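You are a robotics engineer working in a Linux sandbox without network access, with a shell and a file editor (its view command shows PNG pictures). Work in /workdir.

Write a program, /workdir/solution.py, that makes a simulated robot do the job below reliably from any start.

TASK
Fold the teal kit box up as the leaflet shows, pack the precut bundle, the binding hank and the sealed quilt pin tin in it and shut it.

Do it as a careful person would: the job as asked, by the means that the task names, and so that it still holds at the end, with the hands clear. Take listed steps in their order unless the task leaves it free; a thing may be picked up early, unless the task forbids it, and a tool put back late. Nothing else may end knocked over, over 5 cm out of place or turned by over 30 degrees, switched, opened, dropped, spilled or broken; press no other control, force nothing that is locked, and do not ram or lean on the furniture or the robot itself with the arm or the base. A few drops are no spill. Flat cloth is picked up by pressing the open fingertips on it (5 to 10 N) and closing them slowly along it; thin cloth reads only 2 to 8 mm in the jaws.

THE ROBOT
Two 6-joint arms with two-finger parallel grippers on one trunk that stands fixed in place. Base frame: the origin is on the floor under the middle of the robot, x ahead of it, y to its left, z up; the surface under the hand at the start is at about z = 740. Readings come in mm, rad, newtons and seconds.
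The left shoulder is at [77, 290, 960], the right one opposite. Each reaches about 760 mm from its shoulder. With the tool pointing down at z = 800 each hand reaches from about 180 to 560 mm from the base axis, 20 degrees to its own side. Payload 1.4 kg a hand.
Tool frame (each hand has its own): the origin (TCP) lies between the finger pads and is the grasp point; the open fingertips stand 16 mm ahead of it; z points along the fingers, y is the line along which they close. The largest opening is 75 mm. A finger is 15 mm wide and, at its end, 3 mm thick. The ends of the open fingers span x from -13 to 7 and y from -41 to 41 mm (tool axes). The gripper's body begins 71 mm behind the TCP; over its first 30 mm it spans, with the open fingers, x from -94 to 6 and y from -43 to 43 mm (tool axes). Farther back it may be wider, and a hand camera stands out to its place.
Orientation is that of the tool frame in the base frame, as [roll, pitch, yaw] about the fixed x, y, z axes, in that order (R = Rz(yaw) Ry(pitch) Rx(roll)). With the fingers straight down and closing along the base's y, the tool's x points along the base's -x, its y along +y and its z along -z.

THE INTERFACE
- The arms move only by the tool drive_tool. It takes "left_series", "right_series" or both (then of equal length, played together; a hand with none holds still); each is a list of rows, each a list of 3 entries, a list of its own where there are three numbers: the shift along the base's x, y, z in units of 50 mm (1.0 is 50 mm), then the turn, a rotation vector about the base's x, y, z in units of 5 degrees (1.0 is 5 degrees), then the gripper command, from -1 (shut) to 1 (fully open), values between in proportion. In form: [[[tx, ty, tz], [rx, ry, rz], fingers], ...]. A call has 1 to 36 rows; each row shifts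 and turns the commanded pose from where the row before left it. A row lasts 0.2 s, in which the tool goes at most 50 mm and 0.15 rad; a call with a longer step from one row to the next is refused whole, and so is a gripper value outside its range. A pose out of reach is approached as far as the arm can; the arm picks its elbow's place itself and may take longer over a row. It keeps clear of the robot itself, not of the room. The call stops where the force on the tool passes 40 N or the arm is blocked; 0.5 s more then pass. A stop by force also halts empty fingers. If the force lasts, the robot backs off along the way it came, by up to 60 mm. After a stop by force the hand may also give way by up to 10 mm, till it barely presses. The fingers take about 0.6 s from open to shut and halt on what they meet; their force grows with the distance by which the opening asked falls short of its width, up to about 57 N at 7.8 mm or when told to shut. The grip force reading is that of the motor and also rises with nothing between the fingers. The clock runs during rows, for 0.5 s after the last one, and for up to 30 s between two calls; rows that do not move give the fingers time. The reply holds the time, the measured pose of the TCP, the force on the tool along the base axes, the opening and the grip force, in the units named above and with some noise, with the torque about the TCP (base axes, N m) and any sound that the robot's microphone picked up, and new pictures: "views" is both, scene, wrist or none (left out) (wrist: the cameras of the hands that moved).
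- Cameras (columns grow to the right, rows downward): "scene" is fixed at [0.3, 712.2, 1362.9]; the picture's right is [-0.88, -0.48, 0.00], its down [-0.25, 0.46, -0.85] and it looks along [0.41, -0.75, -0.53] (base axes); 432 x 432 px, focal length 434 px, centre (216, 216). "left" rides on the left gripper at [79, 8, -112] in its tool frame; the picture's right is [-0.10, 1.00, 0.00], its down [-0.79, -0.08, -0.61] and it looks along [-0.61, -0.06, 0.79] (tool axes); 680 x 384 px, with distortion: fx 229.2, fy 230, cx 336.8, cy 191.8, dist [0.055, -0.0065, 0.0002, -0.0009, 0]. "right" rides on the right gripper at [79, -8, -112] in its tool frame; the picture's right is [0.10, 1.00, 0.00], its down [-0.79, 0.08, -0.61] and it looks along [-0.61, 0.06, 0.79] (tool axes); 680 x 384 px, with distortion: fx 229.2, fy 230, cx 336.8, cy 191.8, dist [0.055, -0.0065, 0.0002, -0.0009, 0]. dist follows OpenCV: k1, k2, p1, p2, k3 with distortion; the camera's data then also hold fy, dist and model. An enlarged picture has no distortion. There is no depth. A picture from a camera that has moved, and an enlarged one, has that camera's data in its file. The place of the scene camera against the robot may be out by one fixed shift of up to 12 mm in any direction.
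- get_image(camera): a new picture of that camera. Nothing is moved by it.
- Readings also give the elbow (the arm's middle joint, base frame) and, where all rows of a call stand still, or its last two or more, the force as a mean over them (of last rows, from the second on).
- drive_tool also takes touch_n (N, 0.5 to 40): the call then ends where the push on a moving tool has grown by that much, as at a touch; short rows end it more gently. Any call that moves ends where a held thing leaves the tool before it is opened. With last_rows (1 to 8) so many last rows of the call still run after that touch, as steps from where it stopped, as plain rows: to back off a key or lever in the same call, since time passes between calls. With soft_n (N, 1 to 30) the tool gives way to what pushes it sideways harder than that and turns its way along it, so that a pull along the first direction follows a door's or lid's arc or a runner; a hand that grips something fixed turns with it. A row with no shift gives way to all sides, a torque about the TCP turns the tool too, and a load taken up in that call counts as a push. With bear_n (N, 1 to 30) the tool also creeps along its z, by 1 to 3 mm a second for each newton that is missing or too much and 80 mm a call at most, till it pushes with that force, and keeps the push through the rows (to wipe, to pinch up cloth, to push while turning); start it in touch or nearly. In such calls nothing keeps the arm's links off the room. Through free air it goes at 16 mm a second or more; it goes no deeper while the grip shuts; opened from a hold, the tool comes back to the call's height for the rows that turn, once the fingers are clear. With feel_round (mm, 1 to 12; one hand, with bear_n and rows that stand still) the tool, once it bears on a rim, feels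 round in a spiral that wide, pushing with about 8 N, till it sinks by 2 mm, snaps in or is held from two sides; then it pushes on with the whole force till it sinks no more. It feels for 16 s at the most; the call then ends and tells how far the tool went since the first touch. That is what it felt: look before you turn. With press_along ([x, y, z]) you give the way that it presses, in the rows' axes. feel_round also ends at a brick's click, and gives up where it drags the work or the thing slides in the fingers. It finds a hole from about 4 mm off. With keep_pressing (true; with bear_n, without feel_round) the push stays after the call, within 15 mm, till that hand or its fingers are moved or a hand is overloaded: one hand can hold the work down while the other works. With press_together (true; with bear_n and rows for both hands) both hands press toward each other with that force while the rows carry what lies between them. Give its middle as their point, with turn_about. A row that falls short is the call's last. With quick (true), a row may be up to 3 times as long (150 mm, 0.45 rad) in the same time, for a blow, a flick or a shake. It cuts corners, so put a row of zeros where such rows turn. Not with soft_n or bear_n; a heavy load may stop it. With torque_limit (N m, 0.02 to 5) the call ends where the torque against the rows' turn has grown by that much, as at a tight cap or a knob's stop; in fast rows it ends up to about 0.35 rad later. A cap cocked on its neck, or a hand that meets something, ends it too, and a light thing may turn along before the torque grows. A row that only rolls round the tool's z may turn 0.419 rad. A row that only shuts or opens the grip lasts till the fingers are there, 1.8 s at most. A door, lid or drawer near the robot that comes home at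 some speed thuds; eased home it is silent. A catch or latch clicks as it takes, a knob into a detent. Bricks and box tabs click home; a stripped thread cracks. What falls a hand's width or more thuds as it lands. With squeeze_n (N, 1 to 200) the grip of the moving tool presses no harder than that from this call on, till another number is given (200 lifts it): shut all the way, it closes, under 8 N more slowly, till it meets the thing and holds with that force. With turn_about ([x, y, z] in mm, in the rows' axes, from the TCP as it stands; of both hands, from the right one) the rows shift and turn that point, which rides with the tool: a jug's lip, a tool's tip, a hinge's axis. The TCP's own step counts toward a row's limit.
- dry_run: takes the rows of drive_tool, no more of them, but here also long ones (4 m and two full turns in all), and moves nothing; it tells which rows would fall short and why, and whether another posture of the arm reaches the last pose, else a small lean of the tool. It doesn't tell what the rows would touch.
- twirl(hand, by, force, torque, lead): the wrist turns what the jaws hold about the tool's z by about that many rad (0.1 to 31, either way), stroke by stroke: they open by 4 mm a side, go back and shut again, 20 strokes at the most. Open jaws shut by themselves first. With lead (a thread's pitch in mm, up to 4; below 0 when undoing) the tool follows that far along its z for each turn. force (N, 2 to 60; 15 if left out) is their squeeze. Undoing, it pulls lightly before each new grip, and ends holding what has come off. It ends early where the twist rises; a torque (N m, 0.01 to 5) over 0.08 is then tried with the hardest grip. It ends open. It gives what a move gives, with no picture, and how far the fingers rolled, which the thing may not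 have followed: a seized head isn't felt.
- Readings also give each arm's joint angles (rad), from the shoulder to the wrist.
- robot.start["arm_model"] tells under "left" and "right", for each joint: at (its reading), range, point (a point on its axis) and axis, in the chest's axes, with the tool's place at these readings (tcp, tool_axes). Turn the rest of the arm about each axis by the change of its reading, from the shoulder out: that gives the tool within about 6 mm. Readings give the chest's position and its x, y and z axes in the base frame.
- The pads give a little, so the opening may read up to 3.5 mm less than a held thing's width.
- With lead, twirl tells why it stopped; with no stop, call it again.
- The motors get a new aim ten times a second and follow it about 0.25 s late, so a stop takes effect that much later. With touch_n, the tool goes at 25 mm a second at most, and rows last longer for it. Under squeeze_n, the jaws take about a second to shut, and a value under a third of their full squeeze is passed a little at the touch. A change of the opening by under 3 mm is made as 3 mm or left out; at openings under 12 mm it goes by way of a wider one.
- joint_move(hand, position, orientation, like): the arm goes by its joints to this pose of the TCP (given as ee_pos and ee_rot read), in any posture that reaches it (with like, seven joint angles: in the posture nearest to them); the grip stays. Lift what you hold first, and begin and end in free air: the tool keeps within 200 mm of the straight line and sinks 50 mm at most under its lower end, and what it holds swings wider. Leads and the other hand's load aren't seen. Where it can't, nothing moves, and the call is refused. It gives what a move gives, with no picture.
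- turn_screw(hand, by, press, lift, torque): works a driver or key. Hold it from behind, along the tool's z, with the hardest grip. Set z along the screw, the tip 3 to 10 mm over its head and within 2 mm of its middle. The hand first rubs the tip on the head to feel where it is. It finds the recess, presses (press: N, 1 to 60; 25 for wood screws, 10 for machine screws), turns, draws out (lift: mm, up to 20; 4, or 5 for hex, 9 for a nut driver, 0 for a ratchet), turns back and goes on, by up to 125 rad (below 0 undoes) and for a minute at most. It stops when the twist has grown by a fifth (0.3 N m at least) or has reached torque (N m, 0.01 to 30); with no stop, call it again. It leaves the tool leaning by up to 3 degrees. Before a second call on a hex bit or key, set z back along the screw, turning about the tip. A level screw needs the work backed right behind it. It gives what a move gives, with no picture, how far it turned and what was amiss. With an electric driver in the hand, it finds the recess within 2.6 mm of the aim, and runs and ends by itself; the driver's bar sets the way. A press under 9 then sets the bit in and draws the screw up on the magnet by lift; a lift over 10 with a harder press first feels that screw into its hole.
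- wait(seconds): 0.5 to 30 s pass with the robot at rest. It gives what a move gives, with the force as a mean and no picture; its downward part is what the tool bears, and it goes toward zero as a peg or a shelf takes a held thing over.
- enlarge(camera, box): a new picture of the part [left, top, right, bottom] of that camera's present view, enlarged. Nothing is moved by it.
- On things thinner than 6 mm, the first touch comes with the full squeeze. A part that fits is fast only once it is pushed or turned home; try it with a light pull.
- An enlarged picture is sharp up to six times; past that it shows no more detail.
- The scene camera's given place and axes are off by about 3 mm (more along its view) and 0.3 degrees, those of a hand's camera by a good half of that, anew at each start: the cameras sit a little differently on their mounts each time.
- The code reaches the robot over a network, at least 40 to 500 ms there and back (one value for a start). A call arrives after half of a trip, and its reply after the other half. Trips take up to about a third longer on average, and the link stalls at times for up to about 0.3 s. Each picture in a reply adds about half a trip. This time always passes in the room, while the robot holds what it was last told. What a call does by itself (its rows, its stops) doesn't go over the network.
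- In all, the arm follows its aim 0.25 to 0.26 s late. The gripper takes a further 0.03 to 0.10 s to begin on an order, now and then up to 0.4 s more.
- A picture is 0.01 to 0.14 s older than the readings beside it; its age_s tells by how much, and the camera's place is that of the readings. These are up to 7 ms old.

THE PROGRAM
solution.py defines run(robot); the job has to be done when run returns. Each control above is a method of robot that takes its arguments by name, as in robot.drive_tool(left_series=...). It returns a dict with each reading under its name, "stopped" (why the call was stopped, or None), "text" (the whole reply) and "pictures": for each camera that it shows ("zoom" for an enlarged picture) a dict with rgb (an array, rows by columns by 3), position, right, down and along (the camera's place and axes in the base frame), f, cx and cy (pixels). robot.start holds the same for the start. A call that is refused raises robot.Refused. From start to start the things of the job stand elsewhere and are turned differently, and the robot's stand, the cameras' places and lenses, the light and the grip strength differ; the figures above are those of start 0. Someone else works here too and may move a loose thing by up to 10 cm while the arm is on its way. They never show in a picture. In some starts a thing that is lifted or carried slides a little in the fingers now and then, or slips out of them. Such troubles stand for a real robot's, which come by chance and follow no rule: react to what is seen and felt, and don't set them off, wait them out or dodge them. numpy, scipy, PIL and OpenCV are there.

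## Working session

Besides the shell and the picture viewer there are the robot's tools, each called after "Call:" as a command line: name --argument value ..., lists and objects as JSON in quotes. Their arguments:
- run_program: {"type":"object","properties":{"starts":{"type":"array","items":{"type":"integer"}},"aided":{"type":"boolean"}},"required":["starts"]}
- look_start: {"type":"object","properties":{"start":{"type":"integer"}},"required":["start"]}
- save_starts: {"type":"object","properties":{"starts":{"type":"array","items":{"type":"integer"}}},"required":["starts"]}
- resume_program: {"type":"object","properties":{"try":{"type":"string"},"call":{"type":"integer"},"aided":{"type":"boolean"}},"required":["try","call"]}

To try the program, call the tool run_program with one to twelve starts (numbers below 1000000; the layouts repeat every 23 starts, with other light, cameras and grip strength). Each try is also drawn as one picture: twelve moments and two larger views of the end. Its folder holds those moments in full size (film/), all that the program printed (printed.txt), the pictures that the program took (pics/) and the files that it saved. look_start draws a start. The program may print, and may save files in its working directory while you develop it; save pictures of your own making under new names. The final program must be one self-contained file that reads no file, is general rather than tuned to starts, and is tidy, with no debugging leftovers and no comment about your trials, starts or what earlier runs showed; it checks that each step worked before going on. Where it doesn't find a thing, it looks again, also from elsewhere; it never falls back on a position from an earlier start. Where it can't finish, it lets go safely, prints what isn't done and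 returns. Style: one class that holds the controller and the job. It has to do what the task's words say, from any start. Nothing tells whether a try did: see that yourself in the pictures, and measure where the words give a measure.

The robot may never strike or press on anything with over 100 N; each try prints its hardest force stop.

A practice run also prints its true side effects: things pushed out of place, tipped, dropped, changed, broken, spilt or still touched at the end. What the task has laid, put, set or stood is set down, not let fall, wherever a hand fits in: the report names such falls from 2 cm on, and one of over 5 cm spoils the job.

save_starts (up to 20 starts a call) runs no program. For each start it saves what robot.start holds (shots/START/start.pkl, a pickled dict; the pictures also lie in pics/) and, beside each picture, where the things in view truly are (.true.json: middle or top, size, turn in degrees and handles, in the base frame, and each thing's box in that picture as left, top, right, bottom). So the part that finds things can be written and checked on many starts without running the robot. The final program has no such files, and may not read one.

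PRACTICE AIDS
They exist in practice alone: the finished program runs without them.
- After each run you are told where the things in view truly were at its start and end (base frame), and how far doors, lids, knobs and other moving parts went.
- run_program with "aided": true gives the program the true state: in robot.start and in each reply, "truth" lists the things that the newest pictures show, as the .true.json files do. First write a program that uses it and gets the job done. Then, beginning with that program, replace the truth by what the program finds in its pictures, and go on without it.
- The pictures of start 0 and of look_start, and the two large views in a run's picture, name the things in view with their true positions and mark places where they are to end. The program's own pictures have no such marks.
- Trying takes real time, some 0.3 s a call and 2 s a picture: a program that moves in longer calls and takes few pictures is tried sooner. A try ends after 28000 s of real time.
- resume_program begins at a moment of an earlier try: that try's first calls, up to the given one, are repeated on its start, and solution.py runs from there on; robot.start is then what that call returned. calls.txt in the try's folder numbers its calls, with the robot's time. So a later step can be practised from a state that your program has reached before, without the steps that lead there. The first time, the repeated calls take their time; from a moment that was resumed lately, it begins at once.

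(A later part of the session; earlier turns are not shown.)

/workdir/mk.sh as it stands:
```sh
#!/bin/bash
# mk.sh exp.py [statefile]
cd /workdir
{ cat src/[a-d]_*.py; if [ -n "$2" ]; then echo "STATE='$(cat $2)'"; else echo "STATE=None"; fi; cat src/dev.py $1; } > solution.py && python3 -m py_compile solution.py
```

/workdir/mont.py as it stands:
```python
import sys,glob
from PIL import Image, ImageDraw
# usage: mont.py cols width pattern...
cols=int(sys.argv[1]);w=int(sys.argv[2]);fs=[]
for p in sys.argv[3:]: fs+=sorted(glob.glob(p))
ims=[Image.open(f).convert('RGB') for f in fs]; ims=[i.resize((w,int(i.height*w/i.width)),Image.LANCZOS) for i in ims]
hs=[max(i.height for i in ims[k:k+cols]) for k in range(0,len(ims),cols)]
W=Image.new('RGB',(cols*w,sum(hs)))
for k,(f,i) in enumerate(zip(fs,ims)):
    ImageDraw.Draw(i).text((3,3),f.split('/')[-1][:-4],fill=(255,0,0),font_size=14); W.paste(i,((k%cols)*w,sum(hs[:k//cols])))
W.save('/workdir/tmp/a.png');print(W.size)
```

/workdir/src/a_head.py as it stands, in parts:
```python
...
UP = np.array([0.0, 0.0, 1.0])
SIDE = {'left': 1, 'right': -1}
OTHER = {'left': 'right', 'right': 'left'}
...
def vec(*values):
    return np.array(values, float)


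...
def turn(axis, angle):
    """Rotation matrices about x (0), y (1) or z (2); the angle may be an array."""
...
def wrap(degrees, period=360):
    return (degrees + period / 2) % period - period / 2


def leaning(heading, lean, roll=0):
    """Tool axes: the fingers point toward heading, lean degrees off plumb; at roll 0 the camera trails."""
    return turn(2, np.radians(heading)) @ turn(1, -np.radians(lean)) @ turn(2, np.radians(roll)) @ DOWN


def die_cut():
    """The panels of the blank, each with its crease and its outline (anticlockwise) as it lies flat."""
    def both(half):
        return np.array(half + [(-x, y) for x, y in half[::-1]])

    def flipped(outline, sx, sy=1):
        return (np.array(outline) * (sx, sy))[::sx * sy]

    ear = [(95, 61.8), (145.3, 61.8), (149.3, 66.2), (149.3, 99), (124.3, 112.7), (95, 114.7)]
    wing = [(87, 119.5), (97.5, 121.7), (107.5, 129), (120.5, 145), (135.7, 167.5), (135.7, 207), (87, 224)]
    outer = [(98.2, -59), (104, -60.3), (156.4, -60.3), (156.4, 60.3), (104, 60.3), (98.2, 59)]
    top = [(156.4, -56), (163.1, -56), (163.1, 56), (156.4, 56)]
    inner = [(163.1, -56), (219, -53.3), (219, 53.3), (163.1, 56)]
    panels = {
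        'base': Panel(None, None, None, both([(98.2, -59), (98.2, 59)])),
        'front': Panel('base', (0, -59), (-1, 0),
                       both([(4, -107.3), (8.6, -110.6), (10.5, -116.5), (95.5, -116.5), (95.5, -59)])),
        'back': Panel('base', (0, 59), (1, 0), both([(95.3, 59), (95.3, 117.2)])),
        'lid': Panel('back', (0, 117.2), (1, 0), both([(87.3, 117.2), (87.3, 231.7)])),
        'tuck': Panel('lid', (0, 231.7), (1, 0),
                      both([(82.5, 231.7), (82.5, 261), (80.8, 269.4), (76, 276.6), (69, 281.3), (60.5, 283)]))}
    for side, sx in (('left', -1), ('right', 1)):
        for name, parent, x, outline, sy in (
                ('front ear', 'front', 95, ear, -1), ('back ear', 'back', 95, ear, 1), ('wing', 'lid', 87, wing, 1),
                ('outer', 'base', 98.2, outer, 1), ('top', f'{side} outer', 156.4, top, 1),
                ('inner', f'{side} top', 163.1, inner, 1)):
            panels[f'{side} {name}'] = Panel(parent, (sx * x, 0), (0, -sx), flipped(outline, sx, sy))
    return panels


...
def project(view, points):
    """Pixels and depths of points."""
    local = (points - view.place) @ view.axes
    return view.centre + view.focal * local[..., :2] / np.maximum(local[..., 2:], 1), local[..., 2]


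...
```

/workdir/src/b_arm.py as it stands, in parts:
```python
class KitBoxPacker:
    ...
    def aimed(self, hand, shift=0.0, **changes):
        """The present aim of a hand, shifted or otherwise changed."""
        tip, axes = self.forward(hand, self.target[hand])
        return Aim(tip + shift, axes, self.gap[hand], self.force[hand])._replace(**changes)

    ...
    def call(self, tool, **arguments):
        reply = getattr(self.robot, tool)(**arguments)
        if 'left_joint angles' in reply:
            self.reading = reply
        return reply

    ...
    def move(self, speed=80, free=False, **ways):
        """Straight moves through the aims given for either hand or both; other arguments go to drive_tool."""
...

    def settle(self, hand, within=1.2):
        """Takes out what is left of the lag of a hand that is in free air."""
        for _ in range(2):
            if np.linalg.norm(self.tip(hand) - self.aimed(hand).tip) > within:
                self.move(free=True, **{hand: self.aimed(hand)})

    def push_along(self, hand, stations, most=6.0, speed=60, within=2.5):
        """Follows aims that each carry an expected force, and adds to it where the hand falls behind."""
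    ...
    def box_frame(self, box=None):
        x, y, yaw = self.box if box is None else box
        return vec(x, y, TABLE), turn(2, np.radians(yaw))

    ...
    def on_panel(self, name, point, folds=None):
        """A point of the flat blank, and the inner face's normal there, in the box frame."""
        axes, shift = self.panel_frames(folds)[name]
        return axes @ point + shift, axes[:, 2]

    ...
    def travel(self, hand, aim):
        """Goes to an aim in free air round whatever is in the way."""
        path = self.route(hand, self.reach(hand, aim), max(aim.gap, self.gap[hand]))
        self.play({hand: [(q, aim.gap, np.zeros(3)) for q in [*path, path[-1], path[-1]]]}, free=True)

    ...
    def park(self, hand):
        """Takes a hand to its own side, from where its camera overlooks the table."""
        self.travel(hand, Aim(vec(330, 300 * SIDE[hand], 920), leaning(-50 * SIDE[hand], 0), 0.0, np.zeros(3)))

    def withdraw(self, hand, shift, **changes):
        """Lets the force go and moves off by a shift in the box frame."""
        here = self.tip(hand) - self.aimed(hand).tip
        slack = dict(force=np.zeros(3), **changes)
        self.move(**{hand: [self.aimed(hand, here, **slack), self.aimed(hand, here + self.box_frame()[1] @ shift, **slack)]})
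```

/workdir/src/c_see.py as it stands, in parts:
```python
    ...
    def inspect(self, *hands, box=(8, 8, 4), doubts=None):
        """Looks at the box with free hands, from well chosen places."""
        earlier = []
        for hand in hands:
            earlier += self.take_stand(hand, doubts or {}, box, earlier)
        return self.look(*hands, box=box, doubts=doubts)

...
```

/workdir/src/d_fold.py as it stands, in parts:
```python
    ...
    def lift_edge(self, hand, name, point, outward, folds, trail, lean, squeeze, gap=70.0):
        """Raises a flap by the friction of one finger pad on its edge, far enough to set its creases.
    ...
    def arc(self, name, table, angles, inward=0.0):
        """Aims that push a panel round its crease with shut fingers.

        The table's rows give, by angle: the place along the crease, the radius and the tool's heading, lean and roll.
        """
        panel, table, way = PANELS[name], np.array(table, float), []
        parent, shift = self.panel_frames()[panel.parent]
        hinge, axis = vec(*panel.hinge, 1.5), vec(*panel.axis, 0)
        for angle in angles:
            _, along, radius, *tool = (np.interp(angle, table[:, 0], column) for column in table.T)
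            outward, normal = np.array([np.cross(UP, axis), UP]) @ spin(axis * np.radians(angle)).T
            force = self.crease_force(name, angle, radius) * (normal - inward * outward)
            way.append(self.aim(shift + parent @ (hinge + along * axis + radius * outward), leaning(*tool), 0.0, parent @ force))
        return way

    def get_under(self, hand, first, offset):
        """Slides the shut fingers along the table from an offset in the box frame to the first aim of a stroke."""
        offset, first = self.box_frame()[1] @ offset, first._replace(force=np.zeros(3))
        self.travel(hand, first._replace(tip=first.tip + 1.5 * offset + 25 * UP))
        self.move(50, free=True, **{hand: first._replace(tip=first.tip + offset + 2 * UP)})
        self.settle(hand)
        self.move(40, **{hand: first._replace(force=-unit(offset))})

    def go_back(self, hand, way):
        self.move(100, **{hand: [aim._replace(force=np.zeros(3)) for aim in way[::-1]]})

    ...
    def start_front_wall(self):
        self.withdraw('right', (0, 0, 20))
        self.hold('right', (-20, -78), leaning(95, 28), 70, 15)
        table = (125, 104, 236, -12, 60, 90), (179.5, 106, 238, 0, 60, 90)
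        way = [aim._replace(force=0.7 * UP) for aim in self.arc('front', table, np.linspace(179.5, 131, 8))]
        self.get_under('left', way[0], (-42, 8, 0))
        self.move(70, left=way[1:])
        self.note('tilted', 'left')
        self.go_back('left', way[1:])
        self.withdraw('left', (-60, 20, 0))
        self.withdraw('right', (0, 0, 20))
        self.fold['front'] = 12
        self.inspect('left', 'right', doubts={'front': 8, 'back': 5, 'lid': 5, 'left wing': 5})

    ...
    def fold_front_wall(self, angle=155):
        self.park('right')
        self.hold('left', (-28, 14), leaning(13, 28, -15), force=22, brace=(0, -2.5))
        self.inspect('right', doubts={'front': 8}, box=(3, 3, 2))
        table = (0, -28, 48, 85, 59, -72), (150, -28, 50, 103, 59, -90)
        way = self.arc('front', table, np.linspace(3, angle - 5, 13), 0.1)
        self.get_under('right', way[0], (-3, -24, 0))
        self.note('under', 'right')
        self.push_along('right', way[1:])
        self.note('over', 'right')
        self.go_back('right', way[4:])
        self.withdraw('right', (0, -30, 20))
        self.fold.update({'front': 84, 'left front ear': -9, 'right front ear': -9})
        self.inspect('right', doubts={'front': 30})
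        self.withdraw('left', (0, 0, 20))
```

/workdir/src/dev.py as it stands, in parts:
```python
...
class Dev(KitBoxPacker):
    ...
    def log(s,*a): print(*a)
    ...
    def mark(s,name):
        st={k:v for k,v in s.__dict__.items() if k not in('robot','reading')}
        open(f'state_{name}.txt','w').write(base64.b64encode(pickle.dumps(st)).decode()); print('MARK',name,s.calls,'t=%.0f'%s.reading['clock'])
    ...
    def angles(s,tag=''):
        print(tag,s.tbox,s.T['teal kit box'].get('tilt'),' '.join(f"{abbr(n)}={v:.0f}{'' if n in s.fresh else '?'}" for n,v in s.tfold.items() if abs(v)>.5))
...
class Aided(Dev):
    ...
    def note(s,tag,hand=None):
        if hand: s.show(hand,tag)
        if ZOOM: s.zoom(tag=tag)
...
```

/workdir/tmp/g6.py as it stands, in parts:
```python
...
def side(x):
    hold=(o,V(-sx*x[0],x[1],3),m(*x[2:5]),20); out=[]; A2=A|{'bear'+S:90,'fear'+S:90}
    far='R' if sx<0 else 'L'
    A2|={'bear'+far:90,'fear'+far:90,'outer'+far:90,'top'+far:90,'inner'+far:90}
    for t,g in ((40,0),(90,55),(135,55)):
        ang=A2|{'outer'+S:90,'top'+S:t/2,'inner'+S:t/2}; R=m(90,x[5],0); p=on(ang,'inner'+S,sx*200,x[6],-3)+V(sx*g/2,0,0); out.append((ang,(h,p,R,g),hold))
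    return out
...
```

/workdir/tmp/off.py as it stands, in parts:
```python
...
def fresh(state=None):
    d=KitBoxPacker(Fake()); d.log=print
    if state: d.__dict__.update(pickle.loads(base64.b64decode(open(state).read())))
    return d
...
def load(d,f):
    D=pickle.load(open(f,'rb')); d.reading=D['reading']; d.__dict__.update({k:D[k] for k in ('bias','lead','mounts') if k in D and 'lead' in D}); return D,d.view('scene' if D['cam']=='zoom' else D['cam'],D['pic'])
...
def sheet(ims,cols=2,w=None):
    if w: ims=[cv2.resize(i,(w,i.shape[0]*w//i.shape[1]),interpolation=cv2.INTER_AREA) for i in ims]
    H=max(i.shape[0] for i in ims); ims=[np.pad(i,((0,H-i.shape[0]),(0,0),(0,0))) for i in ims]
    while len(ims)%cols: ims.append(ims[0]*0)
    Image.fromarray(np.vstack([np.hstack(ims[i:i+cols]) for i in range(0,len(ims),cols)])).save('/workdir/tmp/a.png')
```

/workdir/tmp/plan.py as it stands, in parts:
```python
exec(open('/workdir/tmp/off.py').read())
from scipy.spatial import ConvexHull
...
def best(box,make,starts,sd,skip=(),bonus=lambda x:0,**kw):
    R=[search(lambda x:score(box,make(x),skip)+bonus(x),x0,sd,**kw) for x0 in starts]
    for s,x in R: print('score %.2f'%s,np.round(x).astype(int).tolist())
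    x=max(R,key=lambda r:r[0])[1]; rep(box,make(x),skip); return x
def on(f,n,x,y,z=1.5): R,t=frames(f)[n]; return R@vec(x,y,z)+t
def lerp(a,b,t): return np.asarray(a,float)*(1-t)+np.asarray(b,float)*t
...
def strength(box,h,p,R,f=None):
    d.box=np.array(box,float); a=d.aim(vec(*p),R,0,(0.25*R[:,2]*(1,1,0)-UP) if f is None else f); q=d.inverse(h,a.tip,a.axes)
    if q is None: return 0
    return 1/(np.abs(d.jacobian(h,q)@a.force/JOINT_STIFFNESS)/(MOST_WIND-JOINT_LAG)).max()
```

Call:
resume_program --try "037_start19" --call 187 --aided true

```text
start 19: the program ran to its end; ended at 424 s after 32 calls; force stops 0; side effects: none; picture: runs/038_start19/film.png
truly, at the start (base frame, mm): teal kit box middle [463.0, -45.0, 741.0], turned -81.0 degrees; precut bundle middle [567.0, -341.0, 749.0], turned 65.0 degrees; teal kit box inside top [466.0, -44.0, 743.0], turned -81.0 degrees; binding hank middle [555.0, 411.0, 748.0], turned -178.0 degrees; sealed quilt pin tin middle [630.0, -224.0, 748.0], turned -167.0 degrees; teal kit box left front ear middle [357.0, 61.0, 741.0], turned to -0.0 degrees (shut 90.0, open 0.0); teal kit box left wall top middle [437.0, 113.0, 741.0], turned to 0.0 degrees (shut 90.0, open 0.0); teal kit box left inner wall middle [432.0, 144.0, 741.0], turned to 0.0 degrees (shut 90.0, open 0.0); teal kit box left outer wall middle [442.0, 81.0, 741.0], turned to -0.0 degrees (shut 90.0, open 0.0); teal kit box right front ear middle [396.0, -178.0, 741.0], turned to -0.0 degrees (shut 90.0, open 0.0); teal kit box front wall middle [376.0, -59.0, 741.0], turned to 0.0 degrees (shut 90.0, open 0.0); teal kit box left back ear middle [529.0, 88.0, 741.0], turned to 0.0 degrees (shut 90.0, open 0.0); teal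 kit box right outer wall middle [483.0, -171.0, 741.0], turned to -0.0 degrees (shut 90.0, open 0.0); teal kit box right wall top middle [488.0, -203.0, 741.0], turned to 0.0 degrees (shut 90.0, open 0.0); teal kit box right inner wall middle [493.0, -234.0, 741.0], turned to 0.0 degrees (shut 90.0, open 0.0); teal kit box back wall middle [550.0, -31.0, 741.0], turned to -0.0 degrees (shut 90.0, open 0.0)
truly, at the end (base frame, mm): teal kit box middle [461.0, -31.0, 741.0], turned -41.0 degrees; precut bundle middle [567.0, -341.0, 749.0], turned 65.0 degrees; teal kit box inside top [463.0, -28.0, 743.0], turned -41.0 degrees; binding hank middle [555.0, 411.0, 748.0], turned -178.0 degrees; sealed quilt pin tin middle [630.0, -224.0, 748.0], turned -167.0 degrees; teal kit box back wall middle [502.0, 16.0, 770.0], turned to 82.3 degrees (shut 90.0, open 0.0); teal kit box front wall middle [419.0, -78.0, 770.0], turned to 82.6 degrees (shut 90.0, open 0.0); teal kit box left back ear middle [415.0, 99.0, 768.0], turned to -12.3 degrees (shut 90.0, open 0.0); teal kit box left outer wall middle [365.0, 53.0, 742.0], turned to 0.0 degrees (shut 90.0, open 0.0); teal kit box lid middle [506.0, 20.0, 856.0], turned to 5.6 degrees (shut 90.0, open 0.0); teal kit box left lid wing middle [422.0, 88.0, 858.0], turned to 12.9 degrees (shut 90.0, open 0.0); teal kit box left front ear middle [324.0, -6.0, 768.0], turned to -19.4 degrees (shut 90.0, open 0.0); teal kit box left wall top middle [340.0, 74.0, 742.0], turned to -0.0 degrees (shut 90.0, open 0.0); teal kit box left inner wall middle [317.0, 95.0, 742.0], turned to -0.0 degrees (shut 90.0, open 0.0); teal kit box right back ear middle [596.0, -59.0, 768.0], turned to -12.3 degrees (shut 90.0, open 0.0); teal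 kit box right outer wall middle [557.0, -115.0, 742.0], turned to 0.0 degrees (shut 90.0, open 0.0)
truly, parts that move: teal kit box left front ear turns from 90 (shut) to 0 (open) degrees: -0 at the start, -38.8 to 0.1 on the way, -19.4 at the end; teal kit box left wall top turns from 90 (shut) to 0 (open) degrees: 0 at the start, 0 to 0 on the way, -0 at the end; teal kit box left inner wall turns from 90 (shut) to 0 (open) degrees: 0 at the start, 0 to 0 on the way, -0 at the end; teal kit box left outer wall turns from 90 (shut) to 0 (open) degrees: -0 at the start, -0 to 1.9 on the way, 0 at the end; teal kit box right front ear turns from 90 (shut) to 0 (open) degrees: -0 at the start, -38.8 to -0 on the way, -19.4 at the end; teal kit box front wall turns from 90 (shut) to 0 (open) degrees: 0 at the start, 0 to 149.9 on the way, 82.6 at the end; teal kit box left back ear turns from 90 (shut) to 0 (open) degrees: 0 at the start, -29.5 to 0 on the way, -12.3 at the end; teal kit box right outer wall turns from 90 (shut) to 0 (open) degrees: -0 at the start, -0 to 1.9 on the way, 0 at the end
  seen 137 0.96 [1.7 1.4 0.4 0.8]
look [465.2 -30.7 -41.3] [ 5.2  0.3 -0.3] front=10/12 lid=11/6
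under r p=[  27.8 -108.7    3.4] err=[-0.2 -1.7 -0.6] F=[0.1 1.  0. ] w=0.0
under [460. -31. -41.] 0 front=15 back=82 lid=6 lbe=-12 lw=13 rbe=-12?
    [  28. -106.   14.] e [-0.  -0.8 -2.5] F0.5+0.0 [0. 0. 0.] [-31.  19.   2.]
    [  28. -102.   24.] e [-0.6 -1.4 -3.8] F1.7+0.3 [-0. -0.  0.] [-31.  19.   2.]
    [ 28. -96.  33.] e [-1.2 -4.3 -6.8] F2.2+0.7 [-1. -1.  1.] [-31.  19.   2.]
    [ 28. -89.  40.] e [-1.5 -3.5 -4.3] F2.7+1.6 [-1. -1.  1.] [-30.  19.   2.]
    [ 28. -80.  46.] e [-1.4 -0.9 -2.6] F3.2+2.3 [-1. -1.  1.] [-30.  18.   2.]
    [ 28. -70.  49.] e [-1.3 -0.6 -1.3] F3.6+2.6 [-1. -1.  1.] [-30.  18.   2.]
    [ 28. -60.  51.] e [-0.7  1.6  2.4] F4.1+2.7 [ 0. -1.  2.] [-30.  18.   2.]
    [ 28. -50.  50.] e [3.3 1.3 0.7] F4.6+2.3 [ 1. -1.  1.] [-30.  18.   2.]
    [ 28. -39.  47.] e [5.4 2.2 0.1] F5.0+1.7 [-1. -1.  1.] [-30.  18.   2.]
    [ 28. -30.  42.] e [ 4.9  0.8 -0.4] F5.5+0.3 [-3. -2.  1.] [-30.  18.   2.]
    [ 28. -22.  35.] e [ 4.7 -1.5  1.4] F5.9+-0.3 [-6. -2.  1.] [-30.  18.   2.]
    [ 28. -16.  26.] e [ 5.5 -4.8  5.2] F6.4+0.5 [-9. -1.  2.] [-30.  18.   2.]
    [ 28. -16.  26.] e [ 5.6 -3.1  3.3] F6.4+2.2 [-11.   3.   4.] [-30.  18.   2.]
    [ 28. -16.  26.] e [ 5.4 -3.1  1.2] F6.4+3.3 [-12.   3.   5.] [-30.  18.   2.]
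over r p=[ 33.4 -18.8  27.7] err=[16.9 -6.2 -3.9] F=[ 0.   4.  -8.9] w=0.0
over [461. -31. -41.] 0 front=150 back=82 lid=6 lfe=-39 lbe=-12 lw=13 rfe=-39 rbe=-12
  seen 74 0.95 [2.1 1.9 0.4 4.9]
look [467.  -30.2 -41.2] [ 6.   0.8 -0.2] front=89/83 lid=11/6 lfe=-9/-19 rfe=-9/-19
MARK f 219 t=424
```

```bash
cd /workdir
cat > tmp/p3.py <<'E'
exec(open('/workdir/tmp/plan.py').read())
box=tuple(map(float,sys.argv[2:5])); which=sys.argv[1]
F={'back':82,'lid':8,'left wing':12,'front':83,'left front ear':-19,'right front ear':-19,'left back ear':-12,'right back ear':-12}
hold=('right',vec(47,-18,3),leaning(95,23,0),0)
def make(x):
    out=[]; n=f'left {which} ear'; y=-88 if which=='front' else 88
    for a,t in ((-35,0),(20,.3),(70,.6),(110,.8),(145,1)):
        f=F|{n:max(a,-15)}|({'left back ear':80} if which=='front' else {})
        out.append((f,('left',on(f|{n:a},n,-95-42,y,-3),leaning(*lerp(x[0:3],x[3:6],t)),0),hold))
    return out
S={'back':[[-9,53,0,32,55,-48],[-9,53,0,10,50,0]],'front':[[55,40,0,10,45,0],[80,30,0,60,30,0]]}[which]
best(box,make,S,[15,6,20,15,6,20],lo=[-90,0,-180]*2,hi=[180,62,180]*2,n=10,bonus=lambda x:-(abs(x[0]-x[3])+abs(x[2]-x[5]))/400)
print(strength(box,*hold[:3]))
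E
(python3 tmp/p3.py back 440 0 -90 > tmp/o1.txt &  python3 tmp/p3.py front 440 0 -90 > tmp/o2.txt; wait); cat tmp/o1.txt tmp/o2.txt
cat > tmp/p4.py <<'E'
exec(open('/workdir/tmp/plan.py').read())
box=tuple(map(float,sys.argv[1:4]))
F={'back':85,'lid':8,'left wing':12,'front':85,'left front ear':85,'right front ear':-19,'left back ear':85,'right back ear':-12}
def make(x):
    out=[]; hold=('right',vec(47,-18,3),leaning(95,23,0),0); y,p0,p1,t0=x
    for (o,c),(tx,tz),tilt,gap,p in (((14,2),(-206,4),t0,0,p0),((45,12),(-172,72),t0,0,p0),((75,3),(-113,47),t0,0,p0),((90,3),(-102,45),t0,0,p0),((90,22),(-102,45),t0,52,p1),((90,45),(-102,40),27,46,p1),((90,67),(-102,33),0,32,p1),((90,90),(-101,24),0,12,p1)):
        R=turn(1,-np.radians(tilt))@leaning(90,p); ax=turn(1,-np.radians(tilt))[:,0]
        out.append((F|{'left outer':o,'left top':c,'left inner':c},('left',vec(tx,y,tz)+ax*gap/2,R,gap),hold))
    return out
best(box,make,[[-15,30,35,50]],[8,6,6,4],skip=('left top','left inner','left outer','left front ear','left back ear'),lo=[-30,0,0,48],hi=[20,55,55,60],n=8,bonus=lambda x:-abs(x[0])/100)
E
python3 tmp/p4.py 440 0 -90
```

```text
score 0.04 [0, 57, 10, 22, 60, -53]
score 0.03 [-1, 57, -7, 33, 52, -21]
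l [-127.   91.   26.] m=0.54 c=6 left wing[-90 -43 -74] t=5 a=52 | r [ 47. -18.   3.] m=1.12 c=13 front[  6  21 -69] t=54 a=23 gap=134
l [-136.   53.   32.] m=0.55 c=9 left wing[-97  10 -64] t=9 a=63 | r [ 47. -18.   3.] m=1.12 c=13 front[  6  21 -69] t=54 a=23 gap=121
l [-114.   25.   35.] m=0.63 c=17 left back ear[-13  -5 -14] t=14 a=60 | r [ 47. -18.   3.] m=1.12 c=13 front[  6  21 -69] t=54 a=23 gap=99
l [-85.  22.  36.] m=0.68 c=22 left wing[ -7  43 -74] t=20 a=45 | r [ 47. -18.   3.] m=1.12 c=13 front[  6  21 -69] t=54 a=23 gap=76
l [-63.  36.  34.] m=0.61 c=15 left wing[  3  43 -74] t=27 a=45 | r [ 47. -18.   3.] m=1.12 c=13 front[  6  21 -69] t=54 a=23 gap=61
26.178526033500862
score 0.52 [25, 54, 8, 1, 55, 8]
score 0.34 [76, 48, 22, 4, 50, 17]
l [-127.  -90.   27.] m=0.40 c=28 left front ear[ -4   8 -24] t=14 a=58 | r [ 47. -18.   3.] m=1.12 c=13 front[  6  21 -69] t=54 a=23 gap=130
l [-136.  -52.   32.] m=0.65 c=15 left front ear[-13   5 -14] t=19 a=63 | r [ 47. -18.   3.] m=1.12 c=13 front[  6  21 -69] t=54 a=23 gap=121
l [-114.  -25.   35.] m=0.68 c=27 left wing[-100   43  -74] t=21 a=58 | r [ 47. -18.   3.] m=1.12 c=13 front[  6  21 -69] t=54 a=23 gap=93
l [-85. -22.  35.] m=0.67 c=24 left inner[  94   10 -113] t=21 a=36 | r [ 47. -18.   3.] m=1.12 c=13 front[  6  21 -69] t=54 a=23 gap=67
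l [-63. -35.  34.] m=0.66 c=18 left inner[  94   21 -113] t=20 a=28 | r [ 47. -18.   3.] m=1.12 c=13 front[  6  21 -69] t=54 a=23 gap=52
26.178526033500862
score -0.09 [0, 31, 54, 48]
l [-206.   -0.    4.] m=0.74 c=119 left wing[-38 -43 -74] t=12 a=49 | r [ 47. -18.   3.] m=1.12 c=9 lid[-103  -10  -66] t=54 a=12 gap=220
l [-172.   -0.   72.] m=0.71 c=86 left wing[-59 -43 -74] t=80 a=63 | r [ 47. -18.   3.] m=1.12 c=9 lid[-103  -10  -66] t=54 a=12 gap=170
l [-113.   -0.   47.] m=0.70 c=33 left wing[-90 -43 -74] t=55 a=63 | r [ 47. -18.   3.] m=1.12 c=9 lid[-103  -10  -66] t=54 a=12 gap=119
l [-102.   -0.   45.] m=0.71 c=22 left wing[-90 -43 -74] t=53 a=63 | r [ 47. -18.   3.] m=1.12 c=9 lid[-103  -10  -66] t=54 a=12 gap=109
l [-85.  -0.  64.] m=0.30 c=26 front[  3   9 -74] t=41 a=55 | r [ 47. -18.   3.] m=1.12 c=9 lid[-103  -10  -66] t=54 a=12 gap=64
l [-82.  -0.  50.] m=0.54 c=22 front[  6  22 -61] t=31 a=63 | r [ 47. -18.   3.] m=1.12 c=9 lid[-103  -10  -66] t=54 a=12 gap=59
l [-86.  -0.  33.] m=0.73 c=10 front[  6 -22 -64] t=22 a=63 | r [ 47. -18.   3.] m=1.12 c=9 lid[-103  -10  -66] t=54 a=12 gap=27
l [-95.  -0.  24.] m=0.71 c=3 front[  6 -26 -69] t=13 a=63 | r [ 47. -18.   3.] m=1.12 c=9 lid[-103  -10  -66] t=54 a=12 gap=36
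```

```bash
cd /workdir && sed -i "s/^S={.*/S={'back':[[0,55,90,10,48,90],[0,55,-90,10,48,-90]],'front':[[10,50,90,10,45,90],[10,50,-90,10,45,-90]]}[which]/; s/vec(47,-18,3),leaning(95,23,0)/vec(47,-22,3),leaning(95,26,0)/" tmp/p3.py
(python3 tmp/p3.py back 440 0 -90 > tmp/o1.txt &  python3 tmp/p3.py front 440 0 -90 > tmp/o2.txt; wait); cat tmp/o1.txt tmp/o2.txt | cut -d'|' -f1,3 
sed -i 's/^best(box,make.*/rep(box,make([-5,30,36,50]),("left top","left inner","left outer","left front ear","left back ear"))/; s/vec(47,-18,3),leaning(95,23,0)/vec(47,-22,3),leaning(95,26,0)/' tmp/p4.py; python3 tmp/p4.py 440 0 -90
```

```text
score -0.12 [14, 41, 72, 38, 55, 103]
score -0.41 [1, 59, -23, 24, 50, -48]
l [-127.   91.   26.] m=0.63 c=7 left back ear[  6   6 -26] t=54 a=48 
l [-136.   53.   32.] m=0.84 c=6 left back ear[  6   2 -16] t=52 a=63 
l [-114.   25.   35.] m=0.86 c=15 left back ear[  6  -7 -16] t=49 a=63 
l [-85.  22.  36.] m=0.90 c=16 left wing[-59 -43 -74] t=37 a=52 
l [-63.  36.  34.] m=0.68 c=9 left wing[-59 -43 -74] t=22 a=36 
26.538913768647866
score 0.03 [32, 48, 123, 7, 45, 124]
score -0.04 [14, 50, -22, -3, 58, -2]
l [-127.  -90.   27.] m=0.40 c=19 left front ear[-20  -5 -14] t=8 a=51 
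l [-136.  -52.   32.] m=0.67 c=15 left front ear[ -2  -7 -16] t=14 a=57 
l [-114.  -25.   35.] m=0.80 c=27 left inner[-90  43 -74] t=19 a=62 
l [-85. -22.  35.] m=0.81 c=19 left inner[-100   43  -74] t=21 a=52 
l [-63. -35.  34.] m=0.81 c=9 left front ear[  6   7 -16] t=20 a=24 
26.538913768647866
l [-206.   -5.    4.] m=0.73 c=123 left wing[-59 -43 -74] t=10 a=46 | r [ 47. -22.   3.] m=1.20 c=5 front[  6  21 -69] t=52 a=27 gap=222
l [-172.   -5.   72.] m=0.70 c=90 left wing[-59 -43 -74] t=78 a=63 | r [ 47. -22.   3.] m=1.20 c=5 front[  6  21 -69] t=52 a=27 gap=171
l [-113.   -5.   47.] m=0.69 c=37 left wing[-90 -43 -74] t=53 a=63 | r [ 47. -22.   3.] m=1.20 c=5 front[  6  21 -69] t=52 a=27 gap=120
l [-102.   -5.   45.] m=0.70 c=26 left wing[-90 -43 -74] t=51 a=63 | r [ 47. -22.   3.] m=1.20 c=5 front[  6  21 -69] t=52 a=27 gap=110
l [-85.  -5.  65.] m=0.61 c=20 left wing[-97 -35 -64] t=62 a=63 | r [ 47. -22.   3.] m=1.20 c=5 front[  6  21 -69] t=52 a=27 gap=67
l [-82.  -5.  50.] m=0.75 c=14 left wing[-103  -22  -66] t=72 a=63 | r [ 47. -22.   3.] m=1.20 c=5 front[  6  21 -69] t=52 a=27 gap=60
l [-86.  -5.  33.] m=1.00 c=13 left wing[-103   25  -66] t=68 a=44 | r [ 47. -22.   3.] m=1.20 c=5 front[  6  21 -69] t=52 a=27 gap=-8
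l [-95.  -5.  24.] m=0.96 c=14 left wing[-103   15  -66] t=59 a=42 | r [ 47. -22.   3.] m=1.20 c=5 front[  6  21 -69] t=52 a=27 gap=-2
```

```bash
cd /workdir && cat > tmp/p4.py <<'E'
exec(open('/workdir/tmp/plan.py').read())
box=tuple(map(float,sys.argv[1:4]))
F={'back':86,'lid':8,'left wing':12,'front':86,'left front ear':85,'right front ear':90,'left back ear':85,'right back ear':90,'right outer':90,'right top':90,'right inner':90}
def make(x):
    out=[]; hold=('right',vec(x[4],x[5],3),leaning(*x[6:9]),0); y,p0,p1,t0=x[:4]
    for (o,c),(tx,tz),tilt,gap,p in (((90,22),(-102,45),t0,52,p1),((90,45),(-102,40),27,46,p1),((90,67),(-102,33),10,32,p1),((90,90),(-101,24),0,12,p1)):
        R=turn(1,-np.radians(tilt))@leaning(90,p); ax=turn(1,-np.radians(tilt))[:,0]
        out.append((F|{'left outer':o,'left top':c,'left inner':c},('left',vec(tx,y,tz)+ax*gap/2,R,gap),hold))
    return out
st=lambda x:strength(box,'right',(x[4],x[5],3),leaning(*x[6:9]))
x=best(box,make,[[-5,30,36,50,55,-15,120,25,0],[-5,30,36,50,50,0,180,25,0]],[6,0,6,0,10,8,20,6,25],skip=('left top','left inner','left outer','left front ear','left back ear'),lo=[-30,0,0,48,0,-50,0,0,-180],hi=[20,55,55,60,80,50,360,50,180],n=12,bonus=lambda x:-abs(x[0])/100+min(st(x),20)/20)
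print(st(x))
E
(python3 tmp/p4.py 440 0 -90 > tmp/o1.txt &  python3 tmp/p4.py 440 30 -70 > tmp/o2.txt; wait); cat tmp/o1.txt tmp/o2.txt
```

```text
score 1.04 [-3, 30, 45, 50, 53, -24, 103, 23, -9]
score 0.97 [1, 30, 45, 50, 54, -21, 110, 27, -8]
l [-85.  -3.  65.] m=0.50 c=32 left wing[-97 -35 -64] t=56 a=63 | r [ 53. -24.   3.] m=1.20 c=7 right top[  3 -34 -74] t=53 a=11 gap=77
l [-82.  -3.  50.] m=0.63 c=27 front[  6  22 -61] t=51 a=63 | r [ 53. -24.   3.] m=1.20 c=7 right top[  3 -34 -74] t=53 a=11 gap=70
l [-86.  -3.  36.] m=0.75 c=17 front[  6  15 -61] t=44 a=63 | r [ 53. -24.   3.] m=1.20 c=7 right top[  3 -34 -74] t=53 a=11 gap=53
l [-95.  -3.  24.] m=0.82 c=11 front[  6 -26 -69] t=36 a=63 | r [ 53. -24.   3.] m=1.20 c=7 right top[  3 -34 -74] t=53 a=11 gap=31
26.79325481599637
score 0.92 [-6, 30, 41, 50, 60, -21, 96, 26, -7]
score 0.81 [-3, 30, 43, 50, 53, -12, 140, 27, 29]
l [-85.  -6.  65.] m=0.29 c=28 left wing[-97 -35 -64] t=59 a=21 | r [ 60. -21.   3.] m=1.11 c=5 right top[  3 -34 -74] t=51 a=11 gap=84
l [-82.  -6.  50.] m=0.53 c=24 left wing[-103  -22  -66] t=60 a=61 | r [ 60. -21.   3.] m=1.11 c=5 right top[  3 -34 -74] t=51 a=11 gap=77
l [-86.  -6.  36.] m=0.74 c=18 left wing[-103   25  -66] t=53 a=63 | r [ 60. -21.   3.] m=1.11 c=5 right top[  3 -34 -74] t=51 a=11 gap=52
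l [-95.  -6.  24.] m=0.85 c=12 front[  6 -12 -64] t=46 a=63 | r [ 60. -21.   3.] m=1.11 c=5 right top[  3 -34 -74] t=51 a=11 gap=28
25.036322767267887
```

```bash
cd /workdir && cat > tmp/t2.py <<'E'
exec(open('/workdir/tmp/off.py').read())
d=fresh(); ims=[]
for f in sys.argv[1:]:
    D,v=load(d,f); d.box=D['box']; d.fold=D['fold']
    g=np.stack(np.meshgrid(np.arange(-240,0,.4),np.arange(130,-130,-.4),3.),-1)[:,:,0]
    o,B=d.box_frame(); px,dep=project(v,o+g@B.T); im=cv2.remap(v.rgb,px.astype('f4'),None,cv2.INTER_CUBIC)
    for y in range(-60,61,20): cv2.putText(im,str(y),(2,int((130-y)/.4)),0,.4,(255,0,0))
    ims.append(im)
sheet(ims,2)
E
ls runs/036_start19/p03[0-5]*.pkl; python3 tmp/t2.py runs/036_start19/p028_left.pkl runs/036_start19/p030_left.pkl
```

```text
runs/036_start19/p030_left.pkl
runs/036_start19/p031_right.pkl
runs/036_start19/p032_left.pkl
runs/036_start19/p033_right.pkl
runs/036_start19/p034_left.pkl
runs/036_start19/p035_left.pkl
```

View /workdir/tmp/a.png

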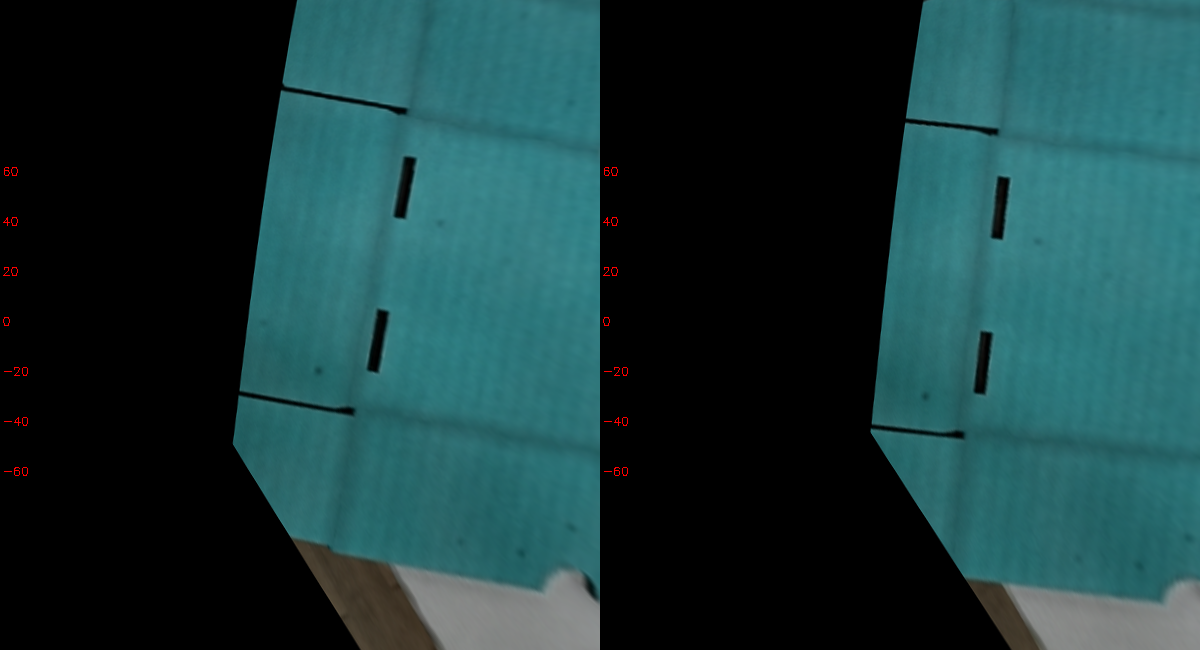

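```bash
cd /workdir && python3 - <<'E'
p='src/a_head.py'; s=open(p).read()
s=s.replace('''def die_cut():''','''def sided(side, point, axes):
    """A point and tool axes that are given for the left half of the box, mirrored for the right half."""
    s = SIDE[side]
    return vec(s, 1, 1) * point, np.diag([s, 1, 1]) @ axes @ np.diag([1, s, 1])


def die_cut():''')
open(p,'w').write(s)
p='src/b_arm.py'; s=open(p).read()
s=s.replace('''    def settle(self''','''    def grip(self, hand, gap, squeeze=20):
        """Opens or shuts the fingers on the spot and gives the opening that they come to."""
        row = [[0, 0, 0], [0, 0, 0], gap / 37.5 - 1]
        self.gap[hand] = gap
        return self.call('drive_tool', **{f'{hand}_series': [row, row]}, squeeze_n=squeeze)[hand + '_gripper_width']

    def settle(self''')
s=s.replace('''    def withdraw(self''','''    def approach(self, hand, aim, way=25.0):
        """Comes to an aim in free air along the fingers."""
        aim = aim._replace(force=np.zeros(3))
        self.travel(hand, aim._replace(tip=aim.tip - way * aim.axes[:, 2]))
        self.move(50, free=True, **{hand: aim})
        self.settle(hand)

    def back_out(self, hand, way=35.0):
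        self.withdraw(hand, -way * self.aimed(hand).axes[:, 2] @ self.box_frame()[1])

    def withdraw(self''')
open(p,'w').write(s)
p='src/d_fold.py'; s=open(p).read()
s=s.replace('''        The table's rows give, by angle: the place along the crease, the radius and the tool's heading, lean and roll.
''','''        The table's rows give, by angle: the place along the crease, the radius and the tool's heading, lean and roll
        (as for the left half of the box).
''')
s=s.replace('''            way.append(self.aim(shift + parent @ (hinge + along * axis + radius * outward), leaning(*tool), 0.0, parent @ force))''',
'''            axes = sided('right' if name.startswith('right') else 'left', hinge, leaning(*tool))[1]
            way.append(self.aim(shift + parent @ (hinge + along * np.abs(axis) + radius * outward), axes, 0.0, parent @ force))''')
s=s.replace("table = (125, 104, 236, -12, 60, 90), (179.5, 106, 238, 0, 60, 90)","table = (125, -104, 236, -12, 60, 90), (179.5, -106, 238, 0, 60, 90)")
s=s.replace("table = (0, -28, 48, 85, 59, -72), (150, -28, 50, 103, 59, -90)","table = (0, 28, 48, 85, 59, -72), (150, 28, 50, 103, 59, -90)")
s+='''
    def shift_box(self, goal):
        """Takes the box by its front wall and slides it to a pose."""
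        point, normal = self.on_panel('front', vec(-30, -91, 1.5))
        axes = turn(0, np.radians(90 - self.fold['front'])) @ leaning(0, 22)
        self.approach('left', self.aim(point, axes, 30.0), 45)
        width = self.grip('left', 0.0)
        self.log('width', width)
        start, way = self.box.copy(), []
        change = vec(*(goal[:2] - start[:2]), wrap(goal[2] - start[2]))
        for t in np.linspace(0, 1, 3 + int(abs(change[2]) / 12)):
            self.box = start + t * change
            way.append(self.aim(point + 2 * UP, axes))
        self.move(70, left=way + [self.aim(point, axes)])
        self.grip('left', 30.0)
        self.back_out('left', 45)

    def hold_base(self, side):
        """Holds the base down for work on one side of the box, with the hand of the other side."""
        point, axes = sided(side, vec(55, -21, 0), leaning(103, 25, -9))
        self.hold(OTHER[side], point[:2], axes, force=22)

    def fold_ear(self, side, wall, angle=148):
        name = f'{side} {wall} ear'
        table = {'back': ((-35, 88, 43, 14, 42, 72), (150, 88, 43, 38, 54, 103)),
                 'front': ((-35, -88, 43, 25, 48, 8), (150, -88, 43, 1, 50, 8))}[wall]
        way = self.arc(name, table, np.linspace(self.fold[name] - 24, angle - 6, 12), 0.1)
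        self.approach(side, way[0])
        self.push_along(side, way[1:], most=3)
        self.note('over', side)
        self.go_back(side, way[6:])
        self.back_out(side)
        self.fold[name] = 82

    def raise_side(self, side):
        s = SIDE[side]
        self.lift_edge(side, f'{side} inner', (-219 * s, 0), (-s, 0), {f'{side} outer': 34, f'{side} top': 14, f'{side} inner': 12},
                       (0, -1), 20, 2.5)

    def roll_side(self, side):
        def pose(x, z, tilt, gap, pitch, fx, fz):
            tilted = turn(1, -np.radians(tilt))
            point, axes = sided(side, vec(x, -3, z) + tilted[:, 0] * gap / 2, tilted @ leaning(90, pitch))
            return self.aim(point, axes, gap, (fx * SIDE[side], 0, fz))

        way = [pose(*row) for row in (
            (-206, 3, 50, 0, 30, 0.1, 0.3), (-203, 25, 50, 0, 30, 0.1, 0.4), (-192, 48, 50, 0, 30, 0.3, 0.6), (-172, 68, 50, 0, 30, 0.6, 0.6),
            (-140, 60, 50, 0, 32, 1.2, 0.8), (-116, 48, 50, 0, 36, 2.2, 0.7), (-103, 45, 50, 0, 40, 3, 0))]
        self.get_under(side, way[0], (-28 * SIDE[side], 0, 0))
        self.push_along(side, way[1:], most=3)
        self.note('up', side)
        for row in ((-103, 45, 50, 28, 44, 3.5, 0), (-103, 45, 50, 52, 44, 4, -0.5), (-103, 42, 38, 50, 44, 3.5, -1.5), (-103, 40, 27, 46, 44, 2.5, -2),
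                    (-103, 36, 17, 40, 44, 1.5, -2), (-102, 33, 8, 32, 44, 0.8, -1.5), (-102, 27, 2, 22, 44, 0.3, -1)):
            self.move(40, **{side: pose(*row)})
            self.note('roll', side)
        self.move(40, **{side: pose(-105, 24, 0, 22, 44, 0, 0)})
        self.log('width', self.grip(side, 0.0, 15))
        self.note('pinch', side)
        self.log('width', self.grip(side, 0.0, 30))
        self.note('pinch', side)
        self.grip(side, 40.0)
        self.note('open', side)
        self.back_out(side, 55)
'''
open(p,'w').write(s)
E
cat > src/e1.py <<'E'
def run(robot):
    global TRACE; TRACE=False
    d=Aided(robot); d.fold.update({'front':83,'left front ear':-19,'right front ear':-19,'left back ear':-12,'right back ear':-12})
    d.park('right'); d.shift_box(vec(445,0,-90)); 
    d.inspect('left',doubts={'front':3,'back':3,'lid':4,'left front ear':6,'left back ear':6}); d.mark('a')
    d.hold_base('left'); d.fold_ear('left','back'); d.fold_ear('left','front')
    d.inspect('left',box=(4,4,2),doubts={'front':3,'back':3,'lid':4,'left front ear':30,'left back ear':30}); d.angles(); d.mark('b')
    d.raise_side('left'); d.inspect('left',box=(3,3,2),doubts={'left outer':6,'left top':2,'left inner':2}); d.mark('c')
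E
./mk.sh src/e1.py runs/038_start19/state_f.txt && python3 dry.py
```

```text
width 74.9
mark a
mark b
mark c
dry ok
```

Call:
resume_program --try "038_start19" --call 219 --aided true

```text
start 19: the program ran to its end; ended at 525 s after 64 calls; force stops 0; side effects: kit box is still touched; picture: runs/039_start19/film.png
truly, at the start (base frame, mm): teal kit box middle [463.0, -45.0, 741.0], turned -81.0 degrees; precut bundle middle [567.0, -341.0, 749.0], turned 65.0 degrees; teal kit box inside top [466.0, -44.0, 743.0], turned -81.0 degrees; binding hank middle [555.0, 411.0, 748.0], turned -178.0 degrees; sealed quilt pin tin middle [630.0, -224.0, 748.0], turned -167.0 degrees; teal kit box left front ear middle [357.0, 61.0, 741.0], turned to -0.0 degrees (shut 90.0, open 0.0); teal kit box left wall top middle [437.0, 113.0, 741.0], turned to 0.0 degrees (shut 90.0, open 0.0); teal kit box left inner wall middle [432.0, 144.0, 741.0], turned to 0.0 degrees (shut 90.0, open 0.0); teal kit box left outer wall middle [442.0, 81.0, 741.0], turned to -0.0 degrees (shut 90.0, open 0.0); teal kit box right front ear middle [396.0, -178.0, 741.0], turned to -0.0 degrees (shut 90.0, open 0.0); teal kit box front wall middle [376.0, -59.0, 741.0], turned to 0.0 degrees (shut 90.0, open 0.0); teal kit box left back ear middle [529.0, 88.0, 741.0], turned to 0.0 degrees (shut 90.0, open 0.0); teal kit box right outer wall middle [483.0, -171.0, 741.0], turned to -0.0 degrees (shut 90.0, open 0.0); teal kit box right wall top middle [488.0, -203.0, 741.0], turned to 0.0 degrees (shut 90.0, open 0.0); teal kit box right inner wall middle [493.0, -234.0, 741.0], turned to 0.0 degrees (shut 90.0, open 0.0); teal kit box back wall middle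 [550.0, -31.0, 741.0], turned to -0.0 degrees (shut 90.0, open 0.0)
truly, at the end (base frame, mm): teal kit box middle [445.0, 2.0, 741.0], turned -88.0 degrees; precut bundle middle [567.0, -341.0, 749.0], turned 65.0 degrees; teal kit box inside top [449.0, 2.0, 743.0], turned -88.0 degrees; binding hank middle [555.0, 411.0, 748.0], turned -178.0 degrees; sealed quilt pin tin middle [630.0, -224.0, 748.0], turned -167.0 degrees; teal kit box front wall middle [378.0, 0.0, 769.0], turned to 74.7 degrees (shut 90.0, open 0.0); teal kit box right front ear middle [374.0, -120.0, 766.0], turned to -19.3 degrees (shut 90.0, open 0.0); teal kit box right outer wall middle [449.0, -126.0, 742.0], turned to 0.0 degrees (shut 90.0, open 0.0); teal kit box right wall top middle [449.0, -158.0, 742.0], turned to 0.0 degrees (shut 90.0, open 0.0); teal kit box back wall middle [515.0, 4.0, 768.0], turned to 67.2 degrees (shut 90.0, open 0.0); teal kit box right back ear middle [523.0, -117.0, 765.0], turned to -12.2 degrees (shut 90.0, open 0.0); teal kit box left inner wall middle [439.0, 193.0, 742.0], turned to -0.4 degrees (shut 90.0, open 0.0); teal kit box left front ear middle [400.0, 101.0, 775.0], turned to 78.3 degrees (shut 90.0, open 0.0); teal kit box left wall top middle [440.0, 161.0, 742.0], turned to -0.6 degrees (shut 90.0, open 0.0); teal kit box right inner wall middle [450.0, -190.0, 742.0], turned to -0.0 degrees (shut 90.0, open 0.0); teal kit box left lid wing middle [536.0, 112.0, 852.0], turned to 12.8 degrees (shut 90.0, open 0.0)
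truly, parts that move: teal kit box left front ear turns from 90 (shut) to 0 (open) degrees: -0 at the start, -38.8 to 149.6 on the way, 78.3 at the end; teal kit box left wall top turns from 90 (shut) to 0 (open) degrees: 0 at the start, -0.6 to 0 on the way, -0.6 at the end; teal kit box left inner wall turns from 90 (shut) to 0 (open) degrees: 0 at the start, -0.4 to 0 on the way, -0.4 at the end; teal kit box left outer wall turns from 90 (shut) to 0 (open) degrees: -0 at the start, -0 to 0.9 on the way, 0.9 at the end; teal kit box right front ear turns from 90 (shut) to 0 (open) degrees: -0 at the start, -38.8 to -0 on the way, -19.3 at the end; teal kit box front wall turns from 90 (shut) to 0 (open) degrees: 0 at the start, 0 to 149.9 on the way, 74.7 at the end; teal kit box left back ear turns from 90 (shut) to 0 (open) degrees: 0 at the start, -12.3 to 148.3 on the way, 75.9 at the end; teal kit box right outer wall turns from 90 (shut) to 0 (open) degrees: -0 at the start, -0 to -0 on the way, 0 at the end
width 2.8
  seen 237 0.88 [2.1 1.6 0.3 0.6 0.8 0.8 0.7 2.7]
look [450.4   1.2 -87.8] [ 6.4 -0.8  0.2] front=82/82 back=75/77 lid=8/6 lfe=-19/-19 lbe=-7/-12
MARK a 230 t=447
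over l p=[-60.2  40.7  34.3] err=[-2.6 -3.  -2.4] F=[ 0.3  0.5 -0.1] w=0.0
over [444.   2. -88.] 0 front=82 back=68 lid=6 lfe=-19 lbe=148 lw=13 rfe=-19 rbe=-12
over l p=[-59.1 -37.2  32.2] err=[ 2.6  0.2 -0.5] F=[ 0.3 -0.4 -0.1] w=0.0
over [445.   2. -88.] 0 front=75 back=67 lid=6? lfe=143 lbe=76 lw=13? rfe=-19 rbe=-12
  seen 116 0.94 [ 1.8  1.8  0.4  3.   1.8  2.6 30.   0.9]
look [451.3   0.2 -88. ] [ 6.3 -1.8  0. ] front=82/75 back=70/67 lid=1/6 lfe=82/78 lbe=77/76
 [445.   2. -88.] 0 front=75 back=67 lid=6 lfe=78 lbe=76 lw=13 rfe=-19 rbe=-12
MARK b 271 t=506
  seen 123 0.78 [1.8 1.6 0.3]
look [450.9  -0.3 -87.6] [ 5.9 -2.3  0.4] front=82/75
edge l p=[-181.5   -6.5    7.3] err=[ 0.4 -1.7 -1. ] F=[ 2.5  0.  -1.5] w=70.3
up l p=[-131.3   -4.3   92. ] err=[11.8  0.6 -3. ] F=[ 2.1 -0.  -1.4] w=70.3
 [445.   2. -88.] 0 front=75 back=67 lid=6? lfe=78 lbe=76 lw=13 lo=1 lt=-1 rfe=-19 rbe=-12?
  seen 197 0.63 [1.7 1.5 0.3 1.1 1.7 1.7]
look [451.5   1.8 -88. ] [ 6.5 -0.2  0. ] front=82/75 lo=2/1 lt=1/-1 li=1/-0
MARK c 283 t=525
```

```bash
cd /workdir && ls runs/039_start19/*.png | tr '\n' ' '; ls runs/039_start19/film; python3 mont.py 3 430 $(ls runs/039_start19/p*_zoom.png) runs/039_start19/film/1[01]* $(ls runs/039_start19/p*_left.png | tail -2)
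```

```text
runs/039_start19/film.png runs/039_start19/p058_left.png runs/039_start19/p059_zoom.png runs/039_start19/p060_zoom.png runs/039_start19/p061_left.png runs/039_start19/p062_left.png runs/039_start19/p063_left.png runs/039_start19/p064_left.png 00_368s.png
01_394s.png
02_394s.png
03_416s.png
04_438s.png
05_438s.png
06_462s.png
07_462s.png
08_487s.png
09_513s.png
10_513s.png
11_525s.png
(1290, 698)
```

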